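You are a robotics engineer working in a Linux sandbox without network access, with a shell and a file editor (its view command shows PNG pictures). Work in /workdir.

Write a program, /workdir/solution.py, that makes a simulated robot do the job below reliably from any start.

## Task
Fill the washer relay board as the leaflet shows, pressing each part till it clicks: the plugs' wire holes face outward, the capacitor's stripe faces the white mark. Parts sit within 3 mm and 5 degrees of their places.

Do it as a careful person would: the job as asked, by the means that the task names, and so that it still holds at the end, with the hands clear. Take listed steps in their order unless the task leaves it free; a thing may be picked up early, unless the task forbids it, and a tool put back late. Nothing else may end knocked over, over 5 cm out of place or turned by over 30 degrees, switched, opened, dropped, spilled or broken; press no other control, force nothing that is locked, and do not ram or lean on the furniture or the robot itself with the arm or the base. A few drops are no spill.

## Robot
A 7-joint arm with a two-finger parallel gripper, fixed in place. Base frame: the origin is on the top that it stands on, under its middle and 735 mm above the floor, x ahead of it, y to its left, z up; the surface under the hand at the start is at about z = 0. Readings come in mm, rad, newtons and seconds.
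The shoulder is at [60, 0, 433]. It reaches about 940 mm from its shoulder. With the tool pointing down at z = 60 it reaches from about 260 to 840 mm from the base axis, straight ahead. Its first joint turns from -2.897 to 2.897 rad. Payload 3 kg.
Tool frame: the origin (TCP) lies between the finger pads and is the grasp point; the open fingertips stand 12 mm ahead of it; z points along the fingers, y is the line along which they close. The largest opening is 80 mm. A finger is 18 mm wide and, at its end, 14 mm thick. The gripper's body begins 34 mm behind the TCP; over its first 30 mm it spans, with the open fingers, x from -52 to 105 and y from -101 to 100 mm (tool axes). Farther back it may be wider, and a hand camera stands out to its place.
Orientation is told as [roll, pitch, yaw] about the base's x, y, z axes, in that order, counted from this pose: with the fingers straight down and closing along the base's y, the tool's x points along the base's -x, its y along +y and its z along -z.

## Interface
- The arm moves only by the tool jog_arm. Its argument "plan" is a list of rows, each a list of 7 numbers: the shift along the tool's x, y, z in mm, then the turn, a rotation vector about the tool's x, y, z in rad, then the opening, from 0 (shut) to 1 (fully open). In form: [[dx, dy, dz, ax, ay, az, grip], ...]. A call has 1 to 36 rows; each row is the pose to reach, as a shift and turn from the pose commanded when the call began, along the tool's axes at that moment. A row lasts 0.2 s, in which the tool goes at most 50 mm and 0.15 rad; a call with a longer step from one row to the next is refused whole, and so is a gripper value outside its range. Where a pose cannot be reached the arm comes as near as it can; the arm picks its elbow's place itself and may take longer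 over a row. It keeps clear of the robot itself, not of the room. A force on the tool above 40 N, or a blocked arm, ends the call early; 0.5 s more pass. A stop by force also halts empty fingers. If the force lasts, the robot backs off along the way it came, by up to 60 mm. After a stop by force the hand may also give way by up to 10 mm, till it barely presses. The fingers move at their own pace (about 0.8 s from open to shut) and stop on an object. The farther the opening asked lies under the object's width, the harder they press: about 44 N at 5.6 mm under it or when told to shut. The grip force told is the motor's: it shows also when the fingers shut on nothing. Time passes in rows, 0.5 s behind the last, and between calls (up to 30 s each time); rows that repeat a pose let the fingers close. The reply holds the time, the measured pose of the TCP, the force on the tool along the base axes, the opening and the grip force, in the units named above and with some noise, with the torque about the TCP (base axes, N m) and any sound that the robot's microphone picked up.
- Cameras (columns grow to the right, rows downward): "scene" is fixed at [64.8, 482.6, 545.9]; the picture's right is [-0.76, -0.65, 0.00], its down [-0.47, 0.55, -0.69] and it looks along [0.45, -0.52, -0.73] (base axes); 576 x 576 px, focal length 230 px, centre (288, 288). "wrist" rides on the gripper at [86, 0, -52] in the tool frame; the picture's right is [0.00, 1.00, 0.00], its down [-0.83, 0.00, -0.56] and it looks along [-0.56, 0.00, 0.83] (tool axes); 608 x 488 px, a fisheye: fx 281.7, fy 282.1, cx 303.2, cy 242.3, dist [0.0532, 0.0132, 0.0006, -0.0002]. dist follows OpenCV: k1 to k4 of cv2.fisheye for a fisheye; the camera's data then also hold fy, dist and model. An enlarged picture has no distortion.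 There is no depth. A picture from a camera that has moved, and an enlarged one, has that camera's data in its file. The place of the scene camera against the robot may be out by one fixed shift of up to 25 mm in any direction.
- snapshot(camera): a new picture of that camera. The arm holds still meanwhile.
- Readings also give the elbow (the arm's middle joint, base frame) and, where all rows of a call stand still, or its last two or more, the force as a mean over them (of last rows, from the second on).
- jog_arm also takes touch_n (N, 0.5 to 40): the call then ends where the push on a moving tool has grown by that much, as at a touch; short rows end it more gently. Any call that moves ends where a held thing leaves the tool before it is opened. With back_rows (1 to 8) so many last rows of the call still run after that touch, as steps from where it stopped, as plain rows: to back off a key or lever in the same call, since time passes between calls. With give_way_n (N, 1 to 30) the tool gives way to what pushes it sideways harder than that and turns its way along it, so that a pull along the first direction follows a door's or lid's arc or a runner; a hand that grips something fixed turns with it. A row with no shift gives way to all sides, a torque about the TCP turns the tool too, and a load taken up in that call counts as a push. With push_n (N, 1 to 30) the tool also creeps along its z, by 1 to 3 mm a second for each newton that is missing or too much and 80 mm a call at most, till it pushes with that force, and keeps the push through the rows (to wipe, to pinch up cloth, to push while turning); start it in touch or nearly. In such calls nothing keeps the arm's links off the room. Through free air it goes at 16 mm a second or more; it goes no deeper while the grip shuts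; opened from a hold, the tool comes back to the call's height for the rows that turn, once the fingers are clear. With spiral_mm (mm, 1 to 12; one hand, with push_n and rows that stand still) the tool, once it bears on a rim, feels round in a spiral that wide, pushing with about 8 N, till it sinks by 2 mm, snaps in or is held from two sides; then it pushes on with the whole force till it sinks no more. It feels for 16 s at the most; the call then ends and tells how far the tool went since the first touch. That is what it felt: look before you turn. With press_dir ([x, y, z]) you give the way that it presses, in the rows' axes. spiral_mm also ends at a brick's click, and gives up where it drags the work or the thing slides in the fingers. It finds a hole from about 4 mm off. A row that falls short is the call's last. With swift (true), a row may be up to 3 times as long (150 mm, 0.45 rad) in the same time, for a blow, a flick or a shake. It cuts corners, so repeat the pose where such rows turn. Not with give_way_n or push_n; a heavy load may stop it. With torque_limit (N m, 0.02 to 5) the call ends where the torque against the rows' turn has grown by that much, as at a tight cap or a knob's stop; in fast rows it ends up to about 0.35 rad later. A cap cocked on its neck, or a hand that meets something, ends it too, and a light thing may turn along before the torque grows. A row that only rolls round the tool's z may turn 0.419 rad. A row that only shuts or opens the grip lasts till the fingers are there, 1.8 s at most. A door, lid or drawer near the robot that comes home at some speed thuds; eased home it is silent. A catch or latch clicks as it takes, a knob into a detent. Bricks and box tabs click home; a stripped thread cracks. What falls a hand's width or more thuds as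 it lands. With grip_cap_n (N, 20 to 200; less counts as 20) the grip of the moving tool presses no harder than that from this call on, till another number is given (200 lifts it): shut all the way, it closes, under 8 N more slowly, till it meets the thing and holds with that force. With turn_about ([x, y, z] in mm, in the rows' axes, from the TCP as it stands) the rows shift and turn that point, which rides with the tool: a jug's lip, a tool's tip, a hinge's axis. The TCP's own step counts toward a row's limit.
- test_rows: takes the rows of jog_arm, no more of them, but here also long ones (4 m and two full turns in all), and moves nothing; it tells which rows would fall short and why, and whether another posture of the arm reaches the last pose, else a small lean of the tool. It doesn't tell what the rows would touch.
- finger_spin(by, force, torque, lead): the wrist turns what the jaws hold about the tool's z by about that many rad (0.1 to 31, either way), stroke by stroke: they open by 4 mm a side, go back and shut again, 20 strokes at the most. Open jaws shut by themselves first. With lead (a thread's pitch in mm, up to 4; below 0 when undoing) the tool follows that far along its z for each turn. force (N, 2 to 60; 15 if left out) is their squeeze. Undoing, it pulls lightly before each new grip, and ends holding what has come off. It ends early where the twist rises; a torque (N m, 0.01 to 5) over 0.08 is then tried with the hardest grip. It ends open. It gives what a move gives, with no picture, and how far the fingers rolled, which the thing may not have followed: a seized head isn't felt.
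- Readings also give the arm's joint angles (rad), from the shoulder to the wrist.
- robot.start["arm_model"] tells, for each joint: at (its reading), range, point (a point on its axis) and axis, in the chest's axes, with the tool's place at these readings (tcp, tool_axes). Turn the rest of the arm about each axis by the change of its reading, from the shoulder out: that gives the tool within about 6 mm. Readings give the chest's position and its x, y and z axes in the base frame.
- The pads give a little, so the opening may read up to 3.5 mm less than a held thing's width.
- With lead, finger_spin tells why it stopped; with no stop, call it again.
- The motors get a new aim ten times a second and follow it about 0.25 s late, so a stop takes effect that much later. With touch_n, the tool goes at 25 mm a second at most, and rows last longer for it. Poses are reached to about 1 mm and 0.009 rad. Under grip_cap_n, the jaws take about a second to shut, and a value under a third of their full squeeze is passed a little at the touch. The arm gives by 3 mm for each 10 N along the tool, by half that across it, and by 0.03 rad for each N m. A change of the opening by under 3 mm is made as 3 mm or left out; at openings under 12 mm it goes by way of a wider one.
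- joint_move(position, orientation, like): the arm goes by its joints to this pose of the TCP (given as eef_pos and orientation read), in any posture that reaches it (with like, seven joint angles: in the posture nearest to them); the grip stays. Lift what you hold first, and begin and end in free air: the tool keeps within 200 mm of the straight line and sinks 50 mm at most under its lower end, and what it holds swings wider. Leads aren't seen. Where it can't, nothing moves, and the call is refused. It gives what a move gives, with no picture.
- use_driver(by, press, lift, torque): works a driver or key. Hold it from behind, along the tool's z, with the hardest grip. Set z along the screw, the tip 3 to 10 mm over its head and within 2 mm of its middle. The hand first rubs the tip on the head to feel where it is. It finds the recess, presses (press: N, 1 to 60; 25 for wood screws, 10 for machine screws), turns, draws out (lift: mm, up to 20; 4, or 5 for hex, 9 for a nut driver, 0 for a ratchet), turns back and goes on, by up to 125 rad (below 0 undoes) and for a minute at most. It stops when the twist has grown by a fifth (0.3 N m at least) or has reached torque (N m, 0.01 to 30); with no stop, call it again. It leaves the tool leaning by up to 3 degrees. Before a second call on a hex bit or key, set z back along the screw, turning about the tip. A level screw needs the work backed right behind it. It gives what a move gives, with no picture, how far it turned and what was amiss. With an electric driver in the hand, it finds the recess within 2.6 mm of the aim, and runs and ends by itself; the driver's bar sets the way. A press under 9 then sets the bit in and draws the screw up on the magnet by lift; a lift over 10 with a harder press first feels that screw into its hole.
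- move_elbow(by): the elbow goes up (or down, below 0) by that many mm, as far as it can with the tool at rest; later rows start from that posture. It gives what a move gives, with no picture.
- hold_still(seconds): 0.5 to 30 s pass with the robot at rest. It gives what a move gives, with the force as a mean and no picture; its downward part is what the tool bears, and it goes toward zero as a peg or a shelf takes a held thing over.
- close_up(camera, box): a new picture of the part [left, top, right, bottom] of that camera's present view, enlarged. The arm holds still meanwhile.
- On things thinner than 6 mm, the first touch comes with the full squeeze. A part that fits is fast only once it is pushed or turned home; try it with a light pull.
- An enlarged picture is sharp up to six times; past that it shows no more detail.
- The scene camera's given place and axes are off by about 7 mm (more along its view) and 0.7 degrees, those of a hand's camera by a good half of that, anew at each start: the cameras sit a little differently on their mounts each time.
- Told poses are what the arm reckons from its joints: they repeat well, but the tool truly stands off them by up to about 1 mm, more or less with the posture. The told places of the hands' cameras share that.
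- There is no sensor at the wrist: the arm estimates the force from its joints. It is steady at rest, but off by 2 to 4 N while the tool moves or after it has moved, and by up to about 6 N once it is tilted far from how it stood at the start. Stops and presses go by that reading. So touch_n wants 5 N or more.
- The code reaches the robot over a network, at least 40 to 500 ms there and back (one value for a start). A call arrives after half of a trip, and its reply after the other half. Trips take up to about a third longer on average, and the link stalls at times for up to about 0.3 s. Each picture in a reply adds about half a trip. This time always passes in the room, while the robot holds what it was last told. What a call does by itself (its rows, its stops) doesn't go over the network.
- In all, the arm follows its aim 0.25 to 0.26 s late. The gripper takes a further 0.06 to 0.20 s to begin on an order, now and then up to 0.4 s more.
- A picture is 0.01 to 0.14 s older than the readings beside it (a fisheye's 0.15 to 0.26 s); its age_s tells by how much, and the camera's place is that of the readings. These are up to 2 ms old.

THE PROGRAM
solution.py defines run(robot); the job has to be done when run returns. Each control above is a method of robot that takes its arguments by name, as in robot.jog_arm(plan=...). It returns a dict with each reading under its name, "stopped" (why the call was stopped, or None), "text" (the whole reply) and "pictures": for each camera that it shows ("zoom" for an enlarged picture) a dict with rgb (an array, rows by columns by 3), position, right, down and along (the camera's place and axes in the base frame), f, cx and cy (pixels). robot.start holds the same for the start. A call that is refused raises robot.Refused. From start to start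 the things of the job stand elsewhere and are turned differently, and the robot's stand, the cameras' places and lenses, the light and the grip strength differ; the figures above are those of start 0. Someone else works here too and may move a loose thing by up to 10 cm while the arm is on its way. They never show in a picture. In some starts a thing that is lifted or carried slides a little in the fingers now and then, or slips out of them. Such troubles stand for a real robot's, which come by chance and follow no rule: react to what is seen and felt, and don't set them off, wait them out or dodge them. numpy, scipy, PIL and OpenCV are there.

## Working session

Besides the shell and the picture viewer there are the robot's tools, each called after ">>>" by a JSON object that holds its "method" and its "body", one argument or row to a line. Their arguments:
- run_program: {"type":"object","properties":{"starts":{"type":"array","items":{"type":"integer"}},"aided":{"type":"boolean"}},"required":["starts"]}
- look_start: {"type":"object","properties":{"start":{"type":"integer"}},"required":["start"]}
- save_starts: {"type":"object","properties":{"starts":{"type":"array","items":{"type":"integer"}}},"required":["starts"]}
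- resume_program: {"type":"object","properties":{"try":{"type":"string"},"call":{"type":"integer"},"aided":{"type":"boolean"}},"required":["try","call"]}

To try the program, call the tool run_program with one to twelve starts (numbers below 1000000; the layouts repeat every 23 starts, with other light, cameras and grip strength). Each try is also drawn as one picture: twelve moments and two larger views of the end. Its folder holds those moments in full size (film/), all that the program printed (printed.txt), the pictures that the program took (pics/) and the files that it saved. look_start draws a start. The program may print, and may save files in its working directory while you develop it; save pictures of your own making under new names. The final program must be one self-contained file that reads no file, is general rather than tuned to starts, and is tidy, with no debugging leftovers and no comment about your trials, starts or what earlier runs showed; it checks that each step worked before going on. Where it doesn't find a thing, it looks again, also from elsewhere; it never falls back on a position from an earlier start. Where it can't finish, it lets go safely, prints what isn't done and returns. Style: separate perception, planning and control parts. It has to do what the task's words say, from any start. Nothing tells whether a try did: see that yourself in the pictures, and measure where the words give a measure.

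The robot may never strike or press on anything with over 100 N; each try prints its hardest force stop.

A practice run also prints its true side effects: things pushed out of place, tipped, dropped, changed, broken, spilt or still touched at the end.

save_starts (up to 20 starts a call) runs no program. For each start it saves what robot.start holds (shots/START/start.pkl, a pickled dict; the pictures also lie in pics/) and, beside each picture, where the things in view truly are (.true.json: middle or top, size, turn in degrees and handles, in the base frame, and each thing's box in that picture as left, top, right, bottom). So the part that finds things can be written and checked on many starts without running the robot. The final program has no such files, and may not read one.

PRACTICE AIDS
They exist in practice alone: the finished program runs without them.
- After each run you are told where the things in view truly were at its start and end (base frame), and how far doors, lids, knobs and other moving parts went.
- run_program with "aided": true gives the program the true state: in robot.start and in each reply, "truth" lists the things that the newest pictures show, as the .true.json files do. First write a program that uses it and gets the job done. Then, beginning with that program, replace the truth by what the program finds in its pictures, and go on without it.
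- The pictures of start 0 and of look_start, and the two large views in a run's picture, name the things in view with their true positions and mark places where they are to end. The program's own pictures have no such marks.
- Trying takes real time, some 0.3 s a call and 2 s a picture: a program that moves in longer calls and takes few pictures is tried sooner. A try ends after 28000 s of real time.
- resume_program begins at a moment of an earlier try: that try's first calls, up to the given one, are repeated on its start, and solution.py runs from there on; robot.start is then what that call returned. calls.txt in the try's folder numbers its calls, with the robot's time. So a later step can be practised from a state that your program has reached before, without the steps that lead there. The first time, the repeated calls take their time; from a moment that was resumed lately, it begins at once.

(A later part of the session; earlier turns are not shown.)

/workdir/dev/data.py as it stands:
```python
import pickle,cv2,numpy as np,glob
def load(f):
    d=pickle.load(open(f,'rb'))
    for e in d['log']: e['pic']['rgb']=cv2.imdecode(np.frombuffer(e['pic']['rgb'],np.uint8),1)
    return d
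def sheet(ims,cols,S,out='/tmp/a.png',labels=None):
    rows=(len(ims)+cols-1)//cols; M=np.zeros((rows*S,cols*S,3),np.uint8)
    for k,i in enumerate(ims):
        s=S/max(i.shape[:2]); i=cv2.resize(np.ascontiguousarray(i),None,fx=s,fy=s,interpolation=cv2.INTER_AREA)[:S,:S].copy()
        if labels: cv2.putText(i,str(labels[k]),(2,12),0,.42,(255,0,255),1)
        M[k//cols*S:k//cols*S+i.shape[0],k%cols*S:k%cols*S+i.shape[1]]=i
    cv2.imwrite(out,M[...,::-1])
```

```bash
cd /workdir && cat src/u_observer.py
```

```text
# ======================================================================================
# Control: going to look
# ======================================================================================

ABOVE_THE_BENCH = Space([Box.spanning((-1200, -1200, 0), (1200, 1200, 280))])
OVERVIEWS = np.array([(270, 0, 0), (330, 260, 0), (330, -260, 0), (180, 400, 0), (180, -400, 0)], float)
BOARD_SIDES = [(-90, 65), (190, 55), (-10, 55), (90, 80)]
STATIONS = np.array([(-290, -20, 0), (290, -20, 0)], float)
MORE_STATIONS = np.array([(0, 60, 0), (-280, 190, 0), (280, 190, 0), (-470, -90, 0), (470, -90, 0), (-260, -240, 0),
                          (260, -240, 0)], float)
LEAST_AGREEMENT, MOST_LOOKS = 0.45, 5


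class Observer:
    """Takes the pictures, and keeps the scene true to them."""

    def __init__(self, arm):
        self.arm, self.scene = arm, None
        self.wide_views, self.scans, self.sightings, self.rejected, self.last_seen = [], [], [], [], []

    def go_look(self, space, point, sights, **options):
        """Goes to one of some sights. Tells whether that could be done."""
        for _ in range(3):
            self.arm.get_clear(space)
            way = plan_look(space, self.arm.joints, self.arm.opening, point, sights, **options)
            if way is None:
                break
            try:
                self.arm.follow(way)
                return True
            except Blocked as trouble:
                space.mishaps.append(trouble.tool)
        return False

    def survey(self):
        """Finds the board and the things round it, and sights the parts."""
        self.arm.rise(max(390 - self.arm.tool[2, 3], 0))
        board = self.find_board()
        for point in apply(board, [(250, 130, 0), (-250, 130, 0)]):
            if self.go_look(ABOVE_THE_BENCH, point, overhead_sights(520)):
                self.wide_views.append(self.arm.snapshot())
        self.map_bench(board)
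        views, boards = self.view_board(BOARD_SIDES, 18)
        if len(views) < 2:
            raise Blocked("the board could not be measured")
        self.arm.lens.error, board, _ = calibrate(views, boards)
        self.arm.lens.balance = colour_balance(views, board)
        self.map_bench(board)
        for point in apply(board, STATIONS):
            if self.go_look(self.scene.space(), point, overhead_sights(380)):
                self.wide_views.append(self.arm.snapshot())
                self.scan(point, 0.3)
        self.map_heaps()

    def find_board(self):
        """The board's rough pose, seen from high above."""
        for point in OVERVIEWS:
            if self.go_look(ABOVE_THE_BENCH, point, [Sight(swing * DEG, np.pi / 2, 520, abs(swing) / 20) for swing in (0, -30, 30)]):
                board = self.recognise_board(point, 480)
                if board is not None:
                    return board
        raise Blocked("the board was not found")

    def recognise_board(self, point, reach):
        """The board's rough pose, if it is seen from here within reach of a point."""
        self.wide_views.append(self.arm.snapshot())
        for guess in spot_board(self.wide_views[-1], point, reach):
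            view = self.arm.close_up(guess[:3, 3], 150)
            board, agreement = fit_board(view, guess, self.scene.fitted_boxes(guess) if self.scene else ())
            if agreement > LEAST_AGREEMENT:
                if not self.scene:
                    self.arm.lens.balance = colour_balance([view], board)
                return level(view, board)
        return None

    def map_bench(self, board):
        leaflet = find_leaflet(self.wide_views, board)
        furniture = [UNSEEN_LEAFLET.placed(board)] if leaflet is None else leaflet_boxes(leaflet)
        self.scene = Scene(board, furniture, Heaps(self.wide_views, board, furniture))

    def map_heaps(self):
        """Looks from the side at each heap that lies near the fixture, and maps the heaps anew."""
        scene = self.scene
        for edge in scene.heaps.nearest_points:
            point = edge + unit(edge - scene.board[:3, 3]) * 20 + Z * 70
            if PLATE.placed(scene.board).distance(edge) < 110 and self.go_look(scene.space(), point, profile_sights(scene.board)):
                self.wide_views.append(self.arm.snapshot())
        scene.heaps = Heaps(self.wide_views, scene.board, scene.furniture[:-len(FENCE)])

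    def view_board(self, sides, reach):
        """Pictures of the board from some sides, and its pose in each of those that show it well."""
        scene, views, boards = self.scene, [], []
        middle = apply(scene.board, Z * SOCKET_TOP)
        targets = apply(scene.board, [(socket.x, socket.y, SOCKET_TOP) for socket in SOCKETS])
        space = Space([box.grown(reach) for box in scene.boxes()], scene.heaps, -reach, scene.mishaps)
        for side in sides:
            if self.go_look(space, middle, board_sights(scene.board, *side), targets=targets):
                view = self.arm.close_up(middle, 125 + max(reach - 20, 0))
                board, agreement = fit_board(view, scene.board, scene.screens(middle, within=160), reach, reach / 5 * DEG)
                if agreement > LEAST_AGREEMENT:
                    views.append(view)
                    boards.append(board)
        return views, boards

    def measure_board(self):
        """Finds the board again after it may have moved. Parts on the plate go along with it."""
        scene = self.scene
        for side in BOARD_SIDES[:3]:
            views, boards = self.view_board([side], 24)
            if views:
                return scene.move_board(level(views[0], boards[0]))
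        middle = scene.board[:3, 3]
        if self.go_look(scene.space(), middle, overhead_sights(430)):
            board = self.recognise_board(middle, 170)
            if board is not None:
                return scene.move_board(board)
        raise Blocked("the board was not found again")

    def scan(self, point, weakest, on_board=False):
        """Notes what could be a missing part among the things that are seen from here round a point."""
        scene, view, near = self.scene, self.arm.close_up(point, 240), []
        self.scans.append((point, view))
        for spot in find_spots(view, scene.board, point, 235, scene.furniture):
            ruled_out = [part.kind for part in self.rejected if np.linalg.norm((part.middle - spot.point)[:2]) < 12]
            kinds = [kind for kind in spot.kinds if kind in scene.missing() and kind not in ruled_out]
            over_board = FRAME.placed(scene.board).distance(spot.point) < 4
            if (spot.strength < weakest or not kinds or over_board > on_board or scene.has_part_at(spot.point, 17)
                    or not scene.is_open_ground(spot.point)):
                continue
            around = spot.point + grid((-24, 24), (-24, 24), [0])
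            views = [view for view in near if view.covers(view.pixels(around)).all()][:1] or [self.arm.close_up(spot.point, 45)]
            near += views
            for kind in kinds:
                place, score = locate(kind, views, spot.point, 13, scene.board, scene.screens(spot.point))
                if score > LEAST_SCORE:
                    self.sightings.append(Part(kind, place, score=score - 0.15 * over_board))

    def adopt(self, candidates):
        """Moves the first candidates for the missing parts into the scene, and gives them."""
        scene, adopted = self.scene, []
        for part in list(candidates):
            if part.kind in scene.missing() and scene.has_room_for(part):
                candidates.remove(part)
                scene.parts.append(part)
                adopted.append(part)
        return adopted

    def take_up_sightings(self):
        """Checks the likeliest sightings of missing parts from near by, and keeps those that prove true."""
        self.sightings.sort(key=lambda part: -part.score)
        while self.adopt(self.sightings):
            self.inspect_all()
            self.sightings = [part for part in self.sightings if not any(
                other.kind is part.kind and gap(other.place, part.place)[0] < 12 for other in self.rejected)]
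        self.sightings = []

    def search(self):
        """Looks for the missing parts: where they were last seen, then from more and more other places.

        If that fails, the likeliest of the things that didn't prove true are taken for them.
        """
        scene = self.scene
        stations = apply(scene.board, STATIONS)
        for point in [*self.last_seen[::-1], *stations, *apply(scene.home, MORE_STATIONS), *self.last_seen, *stations]:
            if not scene.missing():
                break
            before = [view for place, view in self.scans[-12:] if np.linalg.norm(place - point) < 60]
            if self.go_look(scene.space(), point, overhead_sights(380, before)):
                self.scan(point, 0.1, on_board=bool(self.last_seen) or len(before) > 1)
                self.take_up_sightings()
        for part in self.adopt(sorted((part for part in self.rejected if part.views), key=lambda part: -weight_of(part.score, part.views))):
            part.known = True
        self.last_seen, self.rejected = [], []

    def lose(self, part):
        """Takes a part out of the scene that isn't where it was thought to be, or isn't one."""
        self.scene.parts.remove(part)
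        if part.known:
            self.last_seen.append(part.middle * (1, 1, 0))
        else:
            self.rejected.append(part)

    def inspect_all(self):
        waiting = [part for part in self.scene.loose() if not part.seen]
        while waiting:
            part = min(waiting, key=lambda part: np.linalg.norm(part.middle - self.arm.tool[:3, 3]))
            waiting.remove(part)
            self.inspect(part)

    def inspect(self, part):
        """Looks at a part from near by till it is clear how it lies, or that it isn't there."""
        scene = self.scene
        while not part.sure and len(part.looks) < MOST_LOOKS and len(part.looks) - len(part.views) < 2 + bool(part.views):
            if not self.go_look(scene.space(), part.middle, part_sights(part), targets=part.skin[::5],
                                screens=[*scene.screens_of(part), scene.heaps, *scene.furniture]):
                break
            view = self.arm.close_up(part.middle, 36)
            part.looks.append(unit(part.middle - view.eye))
            self.read(part, view)
            if not part.known and len(part.views) > 1 and self.is_another_kind(part):
                part.views = []
                break
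            part.known |= len(part.views) > 1 and part.score > GOOD_SCORE
            part.sure &= part.known
        part.seen = True
        part.known |= bool(part.views) and part.score > PLAIN_SCORE
        part.sure |= part.last_moved > 0 and len(part.views) > 3
        if not part.known or part.looks and not part.views:
            self.lose(part)

    def read(self, part, view):
        """Takes a part's pose from a new picture and the earlier ones that show it."""
        screens = self.scene.screens_of(part)
        place, score, views = read_shape(part.kind, [*part.views, view], part.middle, self.scene.board, screens)
        if views and (len(views) > 1 or not part.views or score > part.score):
            part.place, clear = read_marks(part.kind, views, place, screens)
            part.score, part.views, part.sure = score, views, clear and len(views) > (1 if score > GOOD_SCORE else 2)

    def is_another_kind(self, part):
        screens = self.scene.screens_of(part)
        return part.score < PLAIN_SCORE and any(
            locate(kind, part.views[-2:], part.middle, 12 if kind is HEAT_SINK else 5, self.scene.board, screens)[1]
            > part.score + 0.04 for kind in rivals(part.kind))

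    def confirm(self, part):
        """Takes a last look at a part from above it, and tells whether it still lies as it did, as far as can be seen.

        A part that failed this once and was then found again is trusted.
        """
        view, screens = self.arm.close_up(part.middle, 32), self.scene.screens_of(part)
        if view.shows(part.skin, screens).mean() < 0.4:
            return True
        place, score = relocate(part.kind, view, part.place, 4, screens)
        distance, angle = gap(place, part.place)
        if score > LEAST_SCORE and distance < 4 and angle < 7 * DEG:
            part.place = place
        elif not part.unconfirmed:
            part.unconfirmed = True
            part.doubt()
            return False
        part.unconfirmed = False
        return True

    def measure_held(self, kind, held):
        """The pose in the tool's frame of the part between the fingers."""
        view = self.arm.close_up(apply(self.arm.tool, held[:3, 3]), 27)
        view.opening = width_of(kind, held) + 2 * HAND_BLUR + 0.4
        held, _ = locate_held(kind, view, held)
        if kind is CAPACITOR and (view.tool @ held)[2, 2] > 0.9:
            held = inverse(view.tool) @ align_vents([view], view.tool @ held)
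        return held

    def measure_socket(self, socket, load):
        """The pose of the board as it is seen from above one of its sockets."""
        scene = self.scene
        middle = apply(scene.board, (socket.x, socket.y, SOCKET_TOP))
        view = self.arm.close_up(middle, 85)
        board, agreement = fit_board(view, scene.board, scene.screens(middle, within=250) + load, 4, 0)
        if agreement < LEAST_AGREEMENT:
            raise Blocked(f"socket {socket.name} isn't where it was")
        return board

    def finds_seated(self, part, socket):
        """Looks at a part anew, and tells whether it sits in a socket the right way round."""
        part.doubt()
        self.inspect(part)
        distance, angle = gap(part.place, nearest_seat(self.scene.board, socket, part.place))
        return part in self.scene.parts and part.sure and distance < 2 and angle < 5 * DEG
```

```bash
cd /workdir && cat src/r_moves.py
```

```text
# ======================================================================================
# Planning: grips, and where to put a part
# ======================================================================================

PAD = grid(spaced(-8, 8, 1.6), [0], spaced(-4, 11.2, 1.6))
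FITTING_TILTS = np.array([0, -12, 12, -22, 22, -30, 30, 38]) * DEG
GIVES = (0, 14, 30, 50)
TILT_LIMITS = (-30 * DEG, 46 * DEG)


@dataclass
class Move:
    """Taking a part, and bringing it to a socket or to a place on the bench."""
    part: Part
    take: Reach
    bring: Reach
    way: list
    socket: Socket = None
    rests: np.ndarray = None

    def __post_init__(self):
        self.held = inverse(self.take.tool) @ self.part.place


def tool_pose(point, closing, tilt, tip, back=0.0):
    """A tool that closes along a bearing, is tilted about that line, and has its fingers' lowest edge at a height.

    A tilt above zero raises the camera. The tool stands over the point, or back from it towards the wrist.
    """
    axes = turn(Z * (closing - np.pi / 2)) @ TOOL_DOWN @ turn(Y * tilt)
    height = tip + FINGERTIP * np.cos(tilt) + 9 * abs(np.sin(tilt))
    return pose(axes, point * (1, 1, 0) + Z * height - back * np.sign(tilt) * turn(Z * closing) @ Y)


def pad_share(kind, held):
    """The share of a pad that bears on a held part."""
    points = apply(inverse(held), PAD)
    inside = kind.box.distance(points) < 0
    if kind.round and abs(held[1, 2]) < 0.7:
        return 2.5 * np.mean(inside & (np.linalg.norm(points[:, :2], axis=1) < 3))
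    return inside.mean()


def span_between_pads(kind, held):
    """From where to where a part reaches along the line on which the fingers close."""
    points = apply(held, part_skin(kind, 1.5))
    across = points[np.abs(points[:, 0]) < max(12, np.abs(points[:, 0]).min() + 3), 1]
    return across.min(), across.max()


def width_of(kind, held):
    return np.ptp(span_between_pads(kind, held))


def nearest_face(kind, place, way):
    """The normal of that face of a placed part which looks most nearly along a way."""
    shares = way @ place[:3, :3]
    if kind.round and abs(shares[2]) < 0.7:
        return unit(way - shares[2] * place[:3, 2])
    axis = np.abs(shares).argmax()
    return place[:3, axis] * np.sign(shares[axis])


def squeezed(kind, held):
    """How a part lies in the tool's frame once the pads have centred it and turned a face their way."""
    return pose(turn_between(nearest_face(kind, held, Y), Y) @ held[:3, :3], held[:3, 3] * (1, 0, 1))


def gripped(kind, held, opening):
    """How a part lies in the tool's frame if the pads have stopped on it at an opening, or None if that can't be."""
    centred = held[:3, 3] * (1, 0, 1)
    trials = (between(squeezed(kind, held), pose(held[:3, :3], centred), share) for share in (0, 0.25, 0.5, 0.75, 1))
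    return next((trial for trial in trials if fits_the_jaws(kind, trial, opening)), None)


def fits_the_jaws(kind, held, opening):
    return -4.0 < opening - width_of(kind, held) < 2.0


def load_of(kind, held):
    return apply(held, part_skin(kind, 5.0))


def taking(space, part, tool, play=(14, 10, 7)):
    """How to take a part with the tool at a pose, or None."""
    held = inverse(tool) @ part.place
    tips = apply(tool, finger_points(20))[:, 2].min()
    width = width_of(part.kind, held)
    if space.hand_room(tool, width + 2) < -FINGER_MARGIN:
        return None
    return space.reach(tool, [width + extra for extra in play], part.skin[:, 2].max() - tips + 14, load_of(part.kind, held))


def connect(space, part, joints, opening, pairs):
    """The cheapest pair of reaches between which the arm can carry a part, and the way to the first; or None."""
    options = []
    for cost, take, bring in pairs:
        costs = take.costs_from(joints)[:, None] + bring.costs_from(take.joints)
        first, second = np.unravel_index(costs.argmin(), costs.shape)
        options.append((cost + costs.min(), take, bring, take.joints[first], bring.joints[second]))
    around = space.including([part.box])
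    for _, take, bring, first, second in sorted(options, key=lambda option: option[0])[:4]:
        held = inverse(take.tool) @ part.place
        way = around.path(joints, first, take.opening)
        if way is not None and space.path(first, second, width_of(part.kind, held), load_of(part.kind, held)) is not None:
            return take, bring, way
    return None


def seating_reaches(space, board, socket):
    """The ways for the hand to hold a part in its socket, with a cost for each; the simplest come first."""
    seat, kind = board @ socket.seat, socket.kind
    closings = np.arange(0, 360, 30 if kind.round else 90) * DEG
    for tilt, closing in itertools.product(FITTING_TILTS, closings):
        for clearance in (3, 7, 11):
            tool = tool_pose(seat[:3, 3], yaw_of(seat) + closing, tilt, SOCKET_TOP + clearance)
            held = inverse(tool) @ seat
            share = pad_share(kind, held)
            width = width_of(kind, held)
            reach = share > 0.22 and space.reach(tool, (width + 9, width + 5), 36, load_of(kind, held), upright=True)
            if reach:
                yield abs(tilt) / (11 * DEG) + max(0.6 - share, 0) * 2 + 0.3 * abs(np.sin(closing)), reach
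                break


def nearest_seat(board, socket, place):
    """Of the poses in which a part may sit in its socket, the nearest to a given one."""
    seat = board @ socket.seat
    spin = yaw_of(inverse(seat) @ place)
    return seat @ flat_pose(0, 0, 0 if socket.kind.keyed else spin if socket.kind.round else spin - wrap(spin, np.pi))


def fitting_pairs(scene, space, part, socket, seatings):
    """Pairs of reaches that take an upright part as it stands and hold it in its socket."""
    standing = flat_pose(*part.middle[:2], yaw_of(part.place), part.middle[2])
    spins = [0] if part.kind.keyed else np.arange(0, 360, 30 if part.kind.round else 180) * DEG
    for (cost, bring), spin in itertools.product(seatings, spins):
        tool = standing @ flat_pose(0, 0, spin) @ inverse(scene.board @ socket.seat) @ bring.tool
        take = taking(space, part, tool)
        if take:
            yield cost, take, bring


def plan_fitting(scene, space, part, socket, seatings, joints, opening):
    pairs = list(itertools.islice(fitting_pairs(scene, space, part, socket, seatings), 14))
    found = connect(space, part, joints, opening, pairs)
    return found and Move(part, *found, socket=socket)


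def free_places(scene, part):
    """Points on the bench or the plate with room round them, the handiest first."""
    places = []
    others = [box for box in scene.boxes(part)[1:]] + [STAND.grown((0, 0, 90))]
    for point in apply(scene.home, grid(np.arange(-375, 376, 30), np.arange(-240, 271, 30), [0])):
        ground, step_distance = ground_under(point, scene.board)
        point[2] = ground
        room = min(scene.heaps.distance(point), *(box.distance(point) for box in others))
        radius = np.linalg.norm(point[:2] - SHOULDER[:2])
        swept = (ground == 0 or part.kind.round) and any(PLATE.placed(board).distance(point) < 62 for board in scene.kept_free)
        if step_distance > 36 and room > 42 and 220 < radius < 680 and not swept:
            errand = np.linalg.norm(point - part.middle) + 0.7 * np.linalg.norm(point - scene.board[:3, 3])
            places.append((errand / 330 + max(140 - room, 0) / 45 + abs(radius - 420) / 400, point))
    return [point for _, point in sorted(places, key=lambda place: place[0])]


def tipping_angle(kind, rotation, way):
    """How far a part that rests with a rotation can be tipped along a level way before it falls over."""
    return np.arctan2(np.abs(way @ rotation) @ kind.half, depth_below(kind, rotation))


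def tumbling_grips(part):
    """Tilted grips after which a level turn of the wrist sets the part down a quarter turn nearer to upright.

    Gives a cost, the tool's pose, and its tilt on setting down.
    """
    ground = part.skin[:, 2].min()
    if abs(part.place[2, 2]) < 0.5:
        sides = [part.place[:3, 2]]
    else:
        sides = [part.place[:3, axis] * sign for axis in (1, 0) for sign in (1, -1)]
    for side in sides:
        bearing = np.arctan2(side[1], side[0])
        turned = turn(np.cross(unit(side * (1, 1, 0)), Z) * np.pi / 2) @ part.place[:3, :3]
        most = tipping_angle(part.kind, turned, side)
        for tilt, lean, back, tip in itertools.product(np.array([46, 42, -30, -26]) * DEG, np.array([13, 17, 21]) * DEG,
                                                       (1, 3, 5, 7), (1.8, 4, 10.8)):
            last = tilt - np.sign(tilt) * (np.pi / 2 - lean)
            if lean < 0.62 * most and TILT_LIMITS[0] - 0.02 < last < TILT_LIMITS[1] + 0.02:
                tool = tool_pose(part.middle, bearing + np.sign(tilt) * np.pi / 2, tilt, ground + tip, back)
                share = pad_share(part.kind, inverse(tool) @ part.place)
                if share > 0.17:
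                    yield 3 * (0.6 - share) + 2 * lean / most, tool, last


def carrying_grips(part):
    """Grips that take a part as it lies; those that are out of line with it swing it round as they shut."""
    skin = part.skin
    flat = [axis for axis in part.place[:3, :3].T if abs(axis[2]) < 0.75]
    aligned = [np.arctan2(axis[1], axis[0]) + turned for axis in flat for turned in (0, np.pi)]
    low, high = skin[:, 2].min(), skin[:, 2].max()
    tips = sorted({max(low, 0) + 2.2, *(tip for tip in (PLATE_TOP + 1.6, SOCKET_TOP + 1.6, high - 9, high - 5) if tip > low + 4)})
    for closing in aligned + list(np.arange(0, 360, 12) * DEG):
        askew = 0 if stands_round(part.kind, part.place) else min(abs(wrap(closing - other)) for other in aligned)
        offsets = (0, 6, -6, 11, -11) if askew < 7 * DEG else [0]
        for tilt, tip, offset in itertools.product(np.array([0, 14, -14, 28, -27, 40]) * DEG, tips, offsets):
            tool = tool_pose(part.middle + turn(Z * closing) @ Y * offset, closing, tilt, tip)
            tool = tool @ pose(None, Y * np.mean(span_between_pads(part.kind, inverse(tool) @ part.place)))
            share = pad_share(part.kind, inverse(tool) @ part.place)
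            if share > 0.08:
                yield 4 * max(0.45 - share, 0) + askew / (14 * DEG) + abs(tilt) / (25 * DEG) + abs(offset) / 10, tool, tilt


def setting_down(kind, held, tilt, point, closing):
    """The tool's pose at which a held part touches the ground at a point."""
    tool = tool_pose(np.zeros(3), closing, tilt, 0)
    return shifted(tool, point - (*(tool @ held)[:2, 3], apply(tool @ held, part_skin(kind))[:, 2].min()))


def coming_to_rest(kind, place):
    """The pose into which a part falls that is let go while it touches the ground."""
    righting = turn_between(nearest_face(kind, place, Z), Z)
    skin = apply(place, part_skin(kind))
    ground = skin[:, 2].min()
    pivot = skin[skin[:, 2] < ground + 0.3].mean(0)
    middle = pivot + righting @ (place[:3, 3] - pivot)
    return pose(righting @ place[:3, :3], (*middle[:2], ground + depth_below(kind, righting @ place[:3, :3])))


def setting_reaches(scene, space, part, held, tilt, closing, wanted):
    """Ways to set a held part down at a tilt of the tool such that it is wanted where it comes to rest."""
    width, load = width_of(part.kind, held), load_of(part.kind, held)
    for point in free_places(scene, part)[:40]:
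        count = 0
        for swing in sorted(np.arange(-180, 180, 30) * DEG, key=abs):
            tool = setting_down(part.kind, held, tilt, point, closing + swing)
            rests = coming_to_rest(part.kind, tool @ held)
            reach = space.reach(tool, (width + 16, width + 10), 42, load)
            if reach and reach.costs.min() < 1.5 and wanted(Part(part.kind, rests, seen=True)):
                yield reach, rests
                count += 1
                if count == 3:
                    break


def emergency_reaches(scene, part, held, tool):
    """A few ways to set a held part down on the face that is nearest to looking down."""
    up = nearest_face(part.kind, tool @ held, Z) @ tool[:3, :3]
    tilt = np.clip(np.arctan2(up[0], -up[2]), *TILT_LIMITS)
    closing, space = np.arctan2(tool[1, 1], tool[0, 1]), scene.space(give=14)
    found = itertools.chain(*(setting_reaches(scene, space, part, held, angle, closing, lambda _: True) for angle in (tilt, 0)))
    return [reach for reach, _ in itertools.islice(found, 0, 9, 3)]


def feasible_grips(space, part, grips):
    """Those of some grips that the hand has room for and can set down again: a cost, the reach and the later tilt."""
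    for cost, tool, tilt in sorted(grips, key=lambda grip: grip[0] + space.reluctance(grip[1])):
        take = taking(space, part, tool)
        trial = take and setting_down(part.kind, inverse(tool) @ part.place, tilt, np.zeros(3), 0)
        if take and (tilt == 0 or apply(trial, np.concatenate([finger_points(20), BODY_POINTS]))[:, 2].min() > 1.5):
            yield cost + take.costs.min(), take, tilt


def plan_setting(scene, space, part, grips, wanted, joints, opening):
    """A move with one of some grips to a free place, or None."""
    grips = sorted(itertools.islice(feasible_grips(space, part, grips), 24), key=lambda grip: grip[0])
    for _, take, tilt in grips[:2] + grips[3::6]:
        held, closing = inverse(take.tool) @ part.place, np.arctan2(take.tool[1, 1], take.tool[0, 1])
        options = list(itertools.islice(setting_reaches(scene, space, part, held, tilt, closing, wanted), 6))
        found = connect(space, part, joints, opening, [(0.08 * rank, take, reach) for rank, (reach, _) in enumerate(options)])
        if found:
            return Move(part, *found, rests=next(rests for reach, rests in options if reach is found[1]))
    return None


def plan_move(scene, part, socket, joints, opening):
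    """The next move that brings a part nearer to its socket, or just onto free ground if there is none; or None.

    The heaps have to give only where nothing else will do. A move that gains less is preferred to an awkward one.
    """
    awkward = []
    for give in GIVES:
        space = scene.space(part, give)
        seatings = list(itertools.islice(seating_reaches(space, scene.board, socket), 12)) if socket else []

        def wanted(resting):
            if resting.upright:
                return not socket or any(fitting_pairs(scene, space, resting, socket, seatings[:4]))
            grips = sorted(tumbling_grips(resting), key=lambda grip: grip[0])[:8]
            return any(taking(space, resting, tool) for _, tool, _ in grips)

        def moves():
            if part.upright and part.sure and socket:
                yield plan_fitting(scene, space, part, socket, seatings, joints, opening)
            elif not part.upright and lean_of(part.kind, part.place) < 5 * DEG:
                yield plan_setting(scene, space, part, tumbling_grips(part), wanted, joints, opening)
            yield plan_setting(scene, space, part, carrying_grips(part), wanted, joints, opening)

        for move in filter(None, moves()):
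            if move.take.costs.min() < 1.9:
                return move
            awkward.append((move.take.costs.min() + give / 20 + 0.3 * len(awkward), move))
    return min(awkward, key=lambda entry: entry[0], default=(0, None))[1]
```

```bash
cd /workdir && export OMP_NUM_THREADS=1 OPENBLAS_NUM_THREADS=1 && cat dev/lib.py | head -60; cat dev/trace.py; cat dev/sum.sh; python3 dev/t_held2.py
```

```text
import sys,glob,time,pickle; sys.path.insert(0,'/workdir/dev')
from data import load,sheet
for _f in sorted(glob.glob('/workdir/src/*.py')): exec(compile(open(_f).read(),_f,'exec'))
exec(open('/workdir/dev/layouts.py').read())
BP={v[2]:flat_pose(*v[0],v[1]*DEG) for v in LAY.values()}
np.set_printoptions(precision=3,suppress=True,linewidth=170)
def dataset(k):
    d=load(f'/workdir/data/{k}.pkl'); lens=Lens(); V={}
    for e in d['log']:
        if e['tag']=='scene0': continue
        v=View(e['pic'],lens,e['tool'],e['open']); v.P=e['P']; v.true_tool=e['tool']; V.setdefault(e['tag'],[]).append(v)
    return V,lens,d['things']
def draw(view,pts,col=(255,0,255),im=None,up=1):
    im=cv2.resize(view.rgb,None,fx=up,fy=up,interpolation=cv2.INTER_CUBIC) if im is None else im
    for p in view.pixels(pts): 
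        q=np.round((p+.5)*up-.5).astype(int)
        if 0<=q[0]<im.shape[1] and 0<=q[1]<im.shape[0]: im[q[1],q[0]]=col; im[q[1],q[0]-1]=col; im[q[1]-1,q[0]]=col
    return im
def save(im,f='/tmp/a.png'): cv2.imwrite(f,np.ascontiguousarray(im[...,::-1]))
def cdataset(k):
    V,lens,th=dataset(k); lens.error,lens.balance,B=pickle.load(open('/workdir/data/cal.pkl','rb'))[k]
    return V,lens,th,B
NAMES={'small transformer':TRANSFORMER,'can capacitor':CAPACITOR,'heat sink':HEAT_SINK,'heater relay':HEATER_RELAY,'cube relay':CUBE_RELAY,'round buzzer':BUZZER,'fuse carrier':FUSE,'red terminal plug':RED_PLUG,'white terminal plug':WHITE_PLUG,'blue terminal plug':BLUE_PLUG}
def crop(v,P,r,S=96,im=None):
    c=v.pixels(np.array(P,float)); h=r*v.scale(np.array(P,float))
    M=np.array([[2*h/S,0,c[0]-h],[0,2*h/S,c[1]-h]])
    return cv2.warpAffine(v.rgb if im is None else im,M,(S,S),flags=cv2.WARP_INVERSE_MAP|cv2.INTER_LINEAR)
REAL=(0,1,2,3,4,6,9,14,17,20,21,22)
def scene_of(k):
    if k in REAL: return Trace(f'019_start{184+k}').scene(9999)[0]
    B,L,h,parts=pickle.load(open(f'/workdir/data/scene{k}.pkl','rb'))
    H=Heaps.__new__(Heaps); vars(H).update(h); H.distances=H.distances.astype(np.float32)
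    S=Scene(B,leaflet_boxes(L),H); S.parts=[Part(KINDS[i],T,True,True,True) for i,T in parts]; return S
import json,os
def rundir(r): return r if os.path.isdir(r) else sorted(glob.glob(f'/workdir/runs/*{r}'))[-1]
class Trace:
    def __init__(s,r):
        s.dir=rundir(r); d=pickle.load(open(s.dir+'/trace.pkl','rb')); s.log=d['log']; s.h=d['heaps']; s.wide=d.get('wide'); s.pics=None
    def heaps(s):
        H=Heaps.__new__(Heaps); H.to_map,h=s.h
        H.distances=depths(h if h.ndim==3 else MAP_LEVELS<h[...,None]); return H
    def picture(s,d):
        if s.pics is None: s.pics=[(f,json.load(open(f))) for f in sorted(glob.glob(s.dir+'/pics/*.json')) if 'true' not in f]
        f=min(s.pics,key=lambda p:np.abs(np.subtract(p[1]['position'],d['told'][:3,3])).sum()+10*np.abs(np.subtract(p[1]['along'],d['told'][:3,2])).sum()+abs(p[1].get('f',0)-d['focal'][0]))[0]
        return cv2.imread(f[:-5]+'.png')[...,::-1].copy()
    def un(s,x):
        if isinstance(x,tuple):
            if x[0]=='View':
                v=View.__new__(View); vars(v).update(x[1]); v.lens=Lens(); v.lens.error,v.lens.balance=x[1]['lens']; v.layers={}; v.rgb=s.picture(x[1]); return v
            if x[0]=='Kind': return KINDS[x[1]]
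            if x[0]=='Socket': return SOCKETS[x[1]]
            if x[0]=='Box': return Box(x[1],x[2])
            if x[0]=='Part': return Part(**({'seen':True}|{k:(s.un(v) if k!='views' else []) for k,v in x[1].items()}))
        if isinstance(x,list): return [s.un(y) for y in x]
        return x
    def calls(s,name,n=None): return [(e[0],s.un(e[2]),s.un(e[3])) for e in s.log if e[1]==name and (n is None or e[0] in np.ravel(n))]
    def scene(s,n):
        d=[e[2] for e in s.log if e[1]=='scene' and e[0]<=n][-1]
        S=Scene(d['home'],[],s.heaps()); S.board=d['board']; S.furniture=s.un(d['furniture']); S.parts=s.un(d['parts']); S.mishaps=d['failed']; S.kept_free=d['kept']; S.failed_pushes=d.get('pushes',[])
        return S,S.parts[d['part']],s.un(d['socket']),d['q'],d['w']


# ---------------------------------------------------------------- DEV TRACE
import pickle, time, io
np.set_printoptions(precision=2, suppress=True, linewidth=200)
class _D: n=0; log=[]; things=[]; t0=time.time(); arm=None; scene=None
_print=print
def print(*a,**k):
    with open('log.txt','a') as _h: _print(*a,file=_h)
    if not str(a[0]).startswith('Trouble') and not isinstance(a[0],int): _print(*a)
def _p(*a): print(_D.n,*a)
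def _f(a,d=1): return '('+' '.join(f'{x:.{d}f}' for x in np.ravel(a))+')'
def _pp(T): return _f(T[:3,3])+f' tilt {np.degrees(np.arccos(np.clip(T[2,2],-1,1))):.0f} yaw {np.degrees(yaw_of(T)):.1f}'
def _dd(A,B): E=inverse(A)@B; return _f(E[:3,3])+_f(np.degrees(turn_vector(E[:3,:3])))
def _truth(p):
    if not _D.things: return ''
    t=min(_D.things,key=lambda t:np.linalg.norm(np.subtract(t['centre'],p)))
    return f" | true {t['name'][:9]} d{_f(np.subtract(p,t['centre']))} tilt {t['tilt']} yaw {t['yaw']}"
class _Proxy:
    def __init__(s,r): s.r=r; s.start=r.start; s.Refused=r.Refused
    def __getattr__(s,n):
        def call(**k):
            try: r=getattr(s.r,n)(**k)
            except s.Refused as e: _p('    REFUSED',n,str(e)[:60],_f(_D.obs.arm.joints,2),'>',_f(k.get('like',[0]),2),_f(k.get('position',[0]),0)); raise
            _D.n+=1
            t=r.get('truth'); t=t['things'] if isinstance(t,dict) else t
            if t: _D.things=[x for x in t if 'size' in x and max(x['size'])<40]
            if n in('jog_arm','joint_move') and (r.get('stopped') or r.get('heard') or 'touch_n' in k and k['touch_n']>15):
                _p('   ',n,{a:k[a] for a in k if a in('touch_n','push_n')},r['eef_pos'],'F',r['force'],'w',r['gripper_width'],(r.get('stopped') or '').split(';')[0][-60:],r.get('heard') or '',r.get('the tool went since the first touch') or '')
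            return r
        return call
_vi=View.__init__
def _vinit(s,*a): _vi(s,*a); s.n=_D.n
View.__init__=_vinit
View.__getstate__=lambda s:{k:v for k,v in vars(s).items() if k not in('rgb','layers')}
def _plain(x):
    if isinstance(x,View): return ('View',x.__getstate__()|{'lens':(x.lens.error,x.lens.balance)})
    if isinstance(x,Kind): return ('Kind',KINDS.index(x))
    if isinstance(x,Box): return ('Box',x.frame,x.half)
    if isinstance(x,Socket): return ('Socket',SOCKETS.index(x))
    if isinstance(x,Part): return ('Part',{k:_plain(v) for k,v in vars(x).items()})
    if isinstance(x,(list,tuple)): return [_plain(y) for y in x]
    return x if isinstance(x,(np.ndarray,int,float,str,bool,np.floating,np.bool_)) else None
def _wrap(name,show,keep=True):
    f=globals()[name]
    def g(*a,**k):
        t=time.time(); pa=_plain(a) if keep else None; r=f(*a,**k); s=show(r,*a,**k)
        if keep: _D.log.append((_D.n,name,pa,_plain(r)))
        if s: _p(name,s,f'[{time.time()-t:.0f}s]'*(time.time()-t>3))
        return r
    globals()[name]=g
_wrap('fit_board',lambda r,v,g,*a,**k:f'{r[1]:.2f} {_dd(g,r[0])}')
_wrap('calibrate',lambda r,*a:f'{_f(r[0],3)} {_pp(r[1])} worst {r[2]:.2f}')
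_wrap('find_leaflet',lambda r,*a:'None' if r is None else _pp(r))
_wrap('read_shape',lambda r,k,vs,*a:f'{k.name} v{[v.n for v in r[2]]}/{vs[-1].n} {r[1]:.2f} {_pp(r[0])}' if r[1]>.4 else f'{k.name} {r[1]:.2f}')
_wrap('read_marks',lambda r,*a:'')
_wrap('relocate',lambda r,k,v,T,*a:f'{k.name} {r[1]:.2f} d{_f(r[0][:3,3]-T[:3,3])} {np.degrees(gap(T,r[0])[1]):.1f}')
_wrap('locate_held',lambda r,k,v,T:f'{k.name} {r[1]:.2f} d{_f(r[0][:3,3]-T[:3,3])}{_f(np.degrees(turn_vector(r[0][:3,:3]@T[:3,:3].T)))}'+_truth(apply(v.tool,r[0][:3,3])))
_wrap('face_stripe',lambda r,vs,T,*a:f'{r[1]:.2f} turned {np.degrees(gap(T,r[0])[1]):.0f} yaw {np.degrees(yaw_of(r[0])):.0f}')
_wrap('orient',lambda r,k,vs,*a:'' if len(vs)<2 or min(r[1:])>.3 else f'{k.name} {r[1]:.2f} {r[2]:.2f}')
_wrap('locate',lambda r,*a,**k:'')
_wrap('find_spots',lambda r,*a:'')
def _tilt(T): return f'{np.degrees(np.arcsin(T[2,0])):.0f}'
def _sm(m,scene,part,socket,q,w):
    _D.log.append((_D.n,'scene',dict(home=scene.home,board=scene.board,furniture=_plain(scene.furniture),parts=_plain(scene.parts),failed=list(scene.mishaps),pushes=list(scene.failed_pushes),kept=list(scene.kept_free),part=scene.parts.index(part),socket=_plain(socket),q=q,w=w),None))
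    return f'== {socket.name if socket else "-"} {part.kind.name} '+('NONE' if not m else f'{"FIT" if m.socket else "SET"} tilt {_tilt(m.take.tool)}>{_tilt(m.bring.tool)} open {m.take.opening:.0f} to {_f(m.bring.tool[:3,3],0)}')
_wrap('plan_move',_sm,False)
def _wm(cls,name,show):
    f=getattr(cls,name)
    def g(s,*a,**k):
        r=f(s,*a,**k); t=show(r,s,*a,**k)
        if t: _p(name,t)
        return r
    setattr(cls,name,g)
_wm(Observer,'scan',lambda r,s,*a,**k:' '.join(f'{p.kind.name[:6]}:{p.score:.2f}{_f(p.middle[:2],0)}' for p in s.sightings if p.score>.55))
_wm(Observer,'inspect',lambda r,s,p:f'{p.kind.name} {"LOST " if p not in s.scene.parts else ""}{"SURE" if p.sure else "unsure"} {len(p.views)}/{len(p.looks)} {p.score:.2f} {_pp(p.place)}'+(_truth(p.middle) if not p.last_moved else ''))
_wrap('gripped',lambda r,k,h,w:f'{k.name} w {w} expect {width_of(k,squeezed(k,h)):.1f}..{width_of(k,h):.1f} FAIL' if r is None else '',False)
_wm(Observer,'finds_seated',lambda r,s,p,k:f'{r}'+_truth(p.middle))
def _rel(S): E=inverse(S.home)@S.board; return f'({E[0,3]:.0f},{E[1,3]:.0f},{np.degrees(yaw_of(E)):.1f})'
_wm(Observer,'measure_board',lambda r,s:'stroke-> '+_rel(s.scene))
def _sl(r,scene,g,*a):
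    _D.log.append((_D.n,'scene',dict(home=scene.home,board=scene.board,furniture=_plain(scene.furniture),parts=_plain(scene.parts),failed=list(scene.mishaps),pushes=list(scene.failed_pushes),kept=list(scene.kept_free),part=0,socket=None,q=None,w=0),None))
    return f'{[(*x.stroke.contact[:2].astype(int).tolist(),len(x.boards)*10-10,_tilt(x.reach.tool)) for x in r]} grief {g(scene.board[None])[0]:.1f}'
_wrap('plan_slide',_sl,False)
_wm(Observer,'go_look',lambda r,s,sp,P,*a,**k:'' if r else f'NO WAY to {_f(P,0)} from {_f(s.arm.joints,3)} w {s.arm.opening} hand {sp.hand_room(s.arm.tool,s.arm.opening):.0f} arm {sp.arm_room(s.arm.joints):.0f}')
_wm(Hand,'press',lambda r,s,T:f'{r:.1f} off {_f((s.arm.tool-T)[:2,3])}')
_at=Fitter.attempt
def _attempt(s,f,*a):
    def g(*a):
        try: return f(*a)
        except Blocked: raise
        except Exception: print(__import__('traceback').format_exc()); raise
    return _at(s,g,*a)
Fitter.attempt=_attempt
_run=run
def run(robot):
    oi=Observer.__init__
    def ni(s,arm): oi(s,arm); _D.obs=s
    Observer.__init__=ni
    try: _run(_Proxy(robot))
    except Exception:
        print(__import__('traceback').format_exc())
    finally:
        H=_D.obs.scene and _D.obs.scene.heaps
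        S=_D.obs.scene
        if S: _D.log.append((_D.n,'scene',dict(home=S.home,board=S.board,furniture=_plain(S.furniture),parts=_plain(S.parts),failed=[],kept=[],part=0,socket=None,q=None,w=0),None))
        pickle.dump(dict(log=_D.log,wide=_plain(_D.obs.wide_views),heaps=H and (H.to_map,H.distances<0)),open('trace.pkl','wb')); _p('real',round(time.time()-_D.t0),'cpu',round(time.process_time()),'robot',_D.obs.arm.reply['t'],'MB',__import__('resource').getrusage(0).ru_maxrss//1024)
#!/bin/bash
# compact summary of a traced run
for r in "$@"; do d=$(ls -d /workdir/runs/*$r | tail -1); echo "## $d"; grep -E "plan_move|^[A-Z]|REFUSED|real|slide|stroke" $(ls $d/log.txt $d/printed.txt 2>/dev/null | head -1) | sed -E 's/plan_move == //; s/ open [0-9]+//; s/ tilt / /' | cut -c1-${W:-130}; done
prior FIT 147 rms [0.76 0.46 0.95] max [2.1 1.3 4.4] tilt rms 0.4 >3: 0 >6: 0 max 3
prior SET 183 rms [1.15 0.47 0.9 ] max [5.8 1.3 3.8] tilt rms 2.3 >3: 3 >6: 2 max 28
run FIT 147 rms [0.72 0.49 0.79] max [2.  1.4 1.9] tilt rms 1.0 >3: 4 >6: 0 max 5
run SET 183 rms [1.15 0.5  0.92] max [4.7 1.5 6. ] tilt rms 4.0 >3: 38 >6: 15 max 28
207 276 cube rel SET 13 prior [ 2.6 -0.9  0.2] 0 est [ 3.  -0.9  1.6] -4 0.80
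207 654 heat sin SET 13 prior [ 3.1  0.1 -1.8] 0 est [1.2 0.3 0.3] 0 0.74
207 755 cube rel SET 103 prior [ 2.  -0.7 -0.6] 0 est [ 1.9 -0.7 -0.5] -5 0.82
207 783 cube rel SET 17 prior [ 3.   0.  -3.8] 0 est [-1.  -0.   1.3] -3 0.65
207 1017 white pl SET 13 prior [ 1.2  0.3 -1.2] 0 est [0.4 0.2 0.1] -6 0.80
208 626 cube rel SET 13 prior [ 0.5 -0.1 -0.5] 0 est [ 0.2 -0.   1.3] -6 0.73
208 751 buzzer FIT 0 prior [-0.3 -0.1  0. ] 0 est [-0.5 -0.2 -0.1] 4 0.68
208 903 red plug SET 14 prior [-0.8  0.   0.1] -1 est [-0.6  0.2  0.4] -6 0.90
209 441 heat sin SET 87 prior [ 5.8  0.4 -2.2] 3 est [ 3.7  0.4 -2.1] 4 0.48
209 550 cube rel SET 17 prior [ 1.  -0.2 -1. ] 0 est [ 2.1 -0.1  0.2] -9 0.70
209 629 cube rel SET 13 prior [ 1.5  0.1 -1. ] 0 est [ 2.7  0.2 -1.7] -5 0.75
209 679 cube rel SET 17 prior [ 0.1  0.3 -0.2] 0 est [-0.9  0.3  2. ] -8 0.66
209 838 blue plu SET 17 prior [ 1.1 -0.2 -0.3] 0 est [ 3.2 -0.1 -0.1] -10 0.75
209 985 red plug SET 13 prior [-0.5  0.5  0. ] 0 est [-0.3  0.6  0.5] -5 0.73
210 286 cube rel SET 102 prior [-0.9 -0.6  2.7] 11 est [-0.7 -0.7  0.8] 1 0.62
210 613 heat sin SET 17 prior [ 0.1  0.3 -0.9] 0 est [ 0.1  0.2 -0.9] -10 0.77
210 780 cube rel SET 17 prior [ 0.5  0.2 -0.6] 0 est [-1.1  0.2  1.9] -8 0.77
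210 880 buzzer SET 23 prior [-0.2  0.1  0.2] -2 est [ 0.1 -0.   0.6] -8 0.88
211 365 heat sin SET 55 prior [ 0.6 -1.   0.2] 28 est [-0.3 -1.   0.4] 28 0.22
211 462 cube rel SET 90 prior [0.5 0.8 0.4] 0 est [-1.6  0.8  0.3] 14 0.37
211 491 cube rel SET 13 prior [ 0.6  0.7 -1.3] 0 est [-0.6  0.6  0.4] -6 0.80
211 576 cube rel SET 17 prior [ 0.9  0.1 -0.9] 0 est [1.2 0.  0.5] -11 0.77
211 703 buzzer FIT 0 prior [ 1.   0.5 -0.4] 0 est [ 1.   0.6 -0.4] 4 0.64
213 360 heater r SET 13 prior [ 1.  -0.4 -0. ] 0 est [ 0.  -0.5  0.2] -5 0.60
213 521 cube rel SET 13 prior [ 1.9 -0.5 -1.1] 0 est [ 2.1 -0.5  0.2] -4 0.81
213 824 red plug SET 17 prior [ 2.4  0.2 -2. ] 0 est [0.6 0.1 1.2] -9 0.72
215 371 heater r SET 90 prior [ 0.1 -0.6 -0.3] 0 est [-4.7 -0.6  6. ] 0 0.57
215 477 heat sin SET 90 prior [-0.6  0.7 -0.2] 0 est [-0.6  0.7 -0.2] -5 0.12
215 785 cube rel SET 13 prior [ 0.2  0.3 -1.3] 0 est [-1.1  0.2 -1.6] -6 0.67
215 811 cube rel FIT 0 prior [-0.8  0.4 -3.2] 0 est [-0.9  0.4 -0.5] 1 0.83
215 861 fuse car FIT 1 prior [-0.7 -0.2 -3.3] -1 est [ 0.3 -0.2 -1.1] -1 0.90
215 1052 white pl SET 0 prior [0.  0.3 0.3] 0 est [0.2 0.2 0.4] 20 0.50
216 250 transfor SET 0 prior [-0.2  0.9 -1.9] 0 est [-0.3  0.8 -2. ] 4 0.52
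216 457 cube rel SET 13 prior [ 1.3  0.6 -0.7] 0 est [ 1.1  0.6 -0. ] -6 0.71
216 536 cube rel SET 13 prior [ 0.9 -0.4 -1.4] 0 est [ 1.1 -0.6 -1.2] -4 0.75
217 241 capacito FIT 0 prior [-0.2  0.1  0.4] 0 est [-0.2  0.2  0.4] 5 0.69
217 420 heat sin SET 17 prior [0.4 0.  0.5] 0 est [0.5 0.1 0.5] -10 0.81
217 652 blue plu SET 13 prior [-0.5  0.3  0.4] 0 est [-0.7  0.4  0.3] -3 0.84
218 576 fuse car SET 17 prior [ 1.9  0.1 -1.2] 0 est [-1.2  0.2  1.8] -3 0.81
218 828 red plug SET 21 prior [ 1.9 -0.3 -0.8] 0 est [ 2.  -0.3 -0.6] -4 0.65
218 860 red plug FIT 0 prior [ 0.7 -0.3  0. ] 0 est [ 0.6 -0.5 -0.2] 4 0.81
218 949 red plug FIT 3 prior [-0.2 -0.4 -4.4] -3 est [-0.2 -0.4 -0.4] -2 0.78
219 185 capacito SET 90 prior [-0.4 -0.2  0.3] 0 est [-1.4 -0.4  0.5] 5 0.65
219 336 heat sin SET 87 prior [-0.1  0.3  0.7] 3 est [-0.   0.3 -0.2] 3 0.36
219 505 cube rel SET 13 prior [ 0.7  0.1 -0.5] 0 est [ 0.6 -0.   0.4] -5 0.81
219 682 white pl SET 17 prior [-0.4  0.2 -0.2] 0 est [-2.2  0.1  0.2] -9 0.67
229 515 cube rel SET 14 prior [ 1.8 -0.2 -0.5] -1 est [ 1.1 -0.2  0.8] -6 0.71
229 658 fuse car SET 13 prior [ 1.6 -0.1 -0.3] 0 est [-0.4 -0.1  1.9] -4 0.77
```

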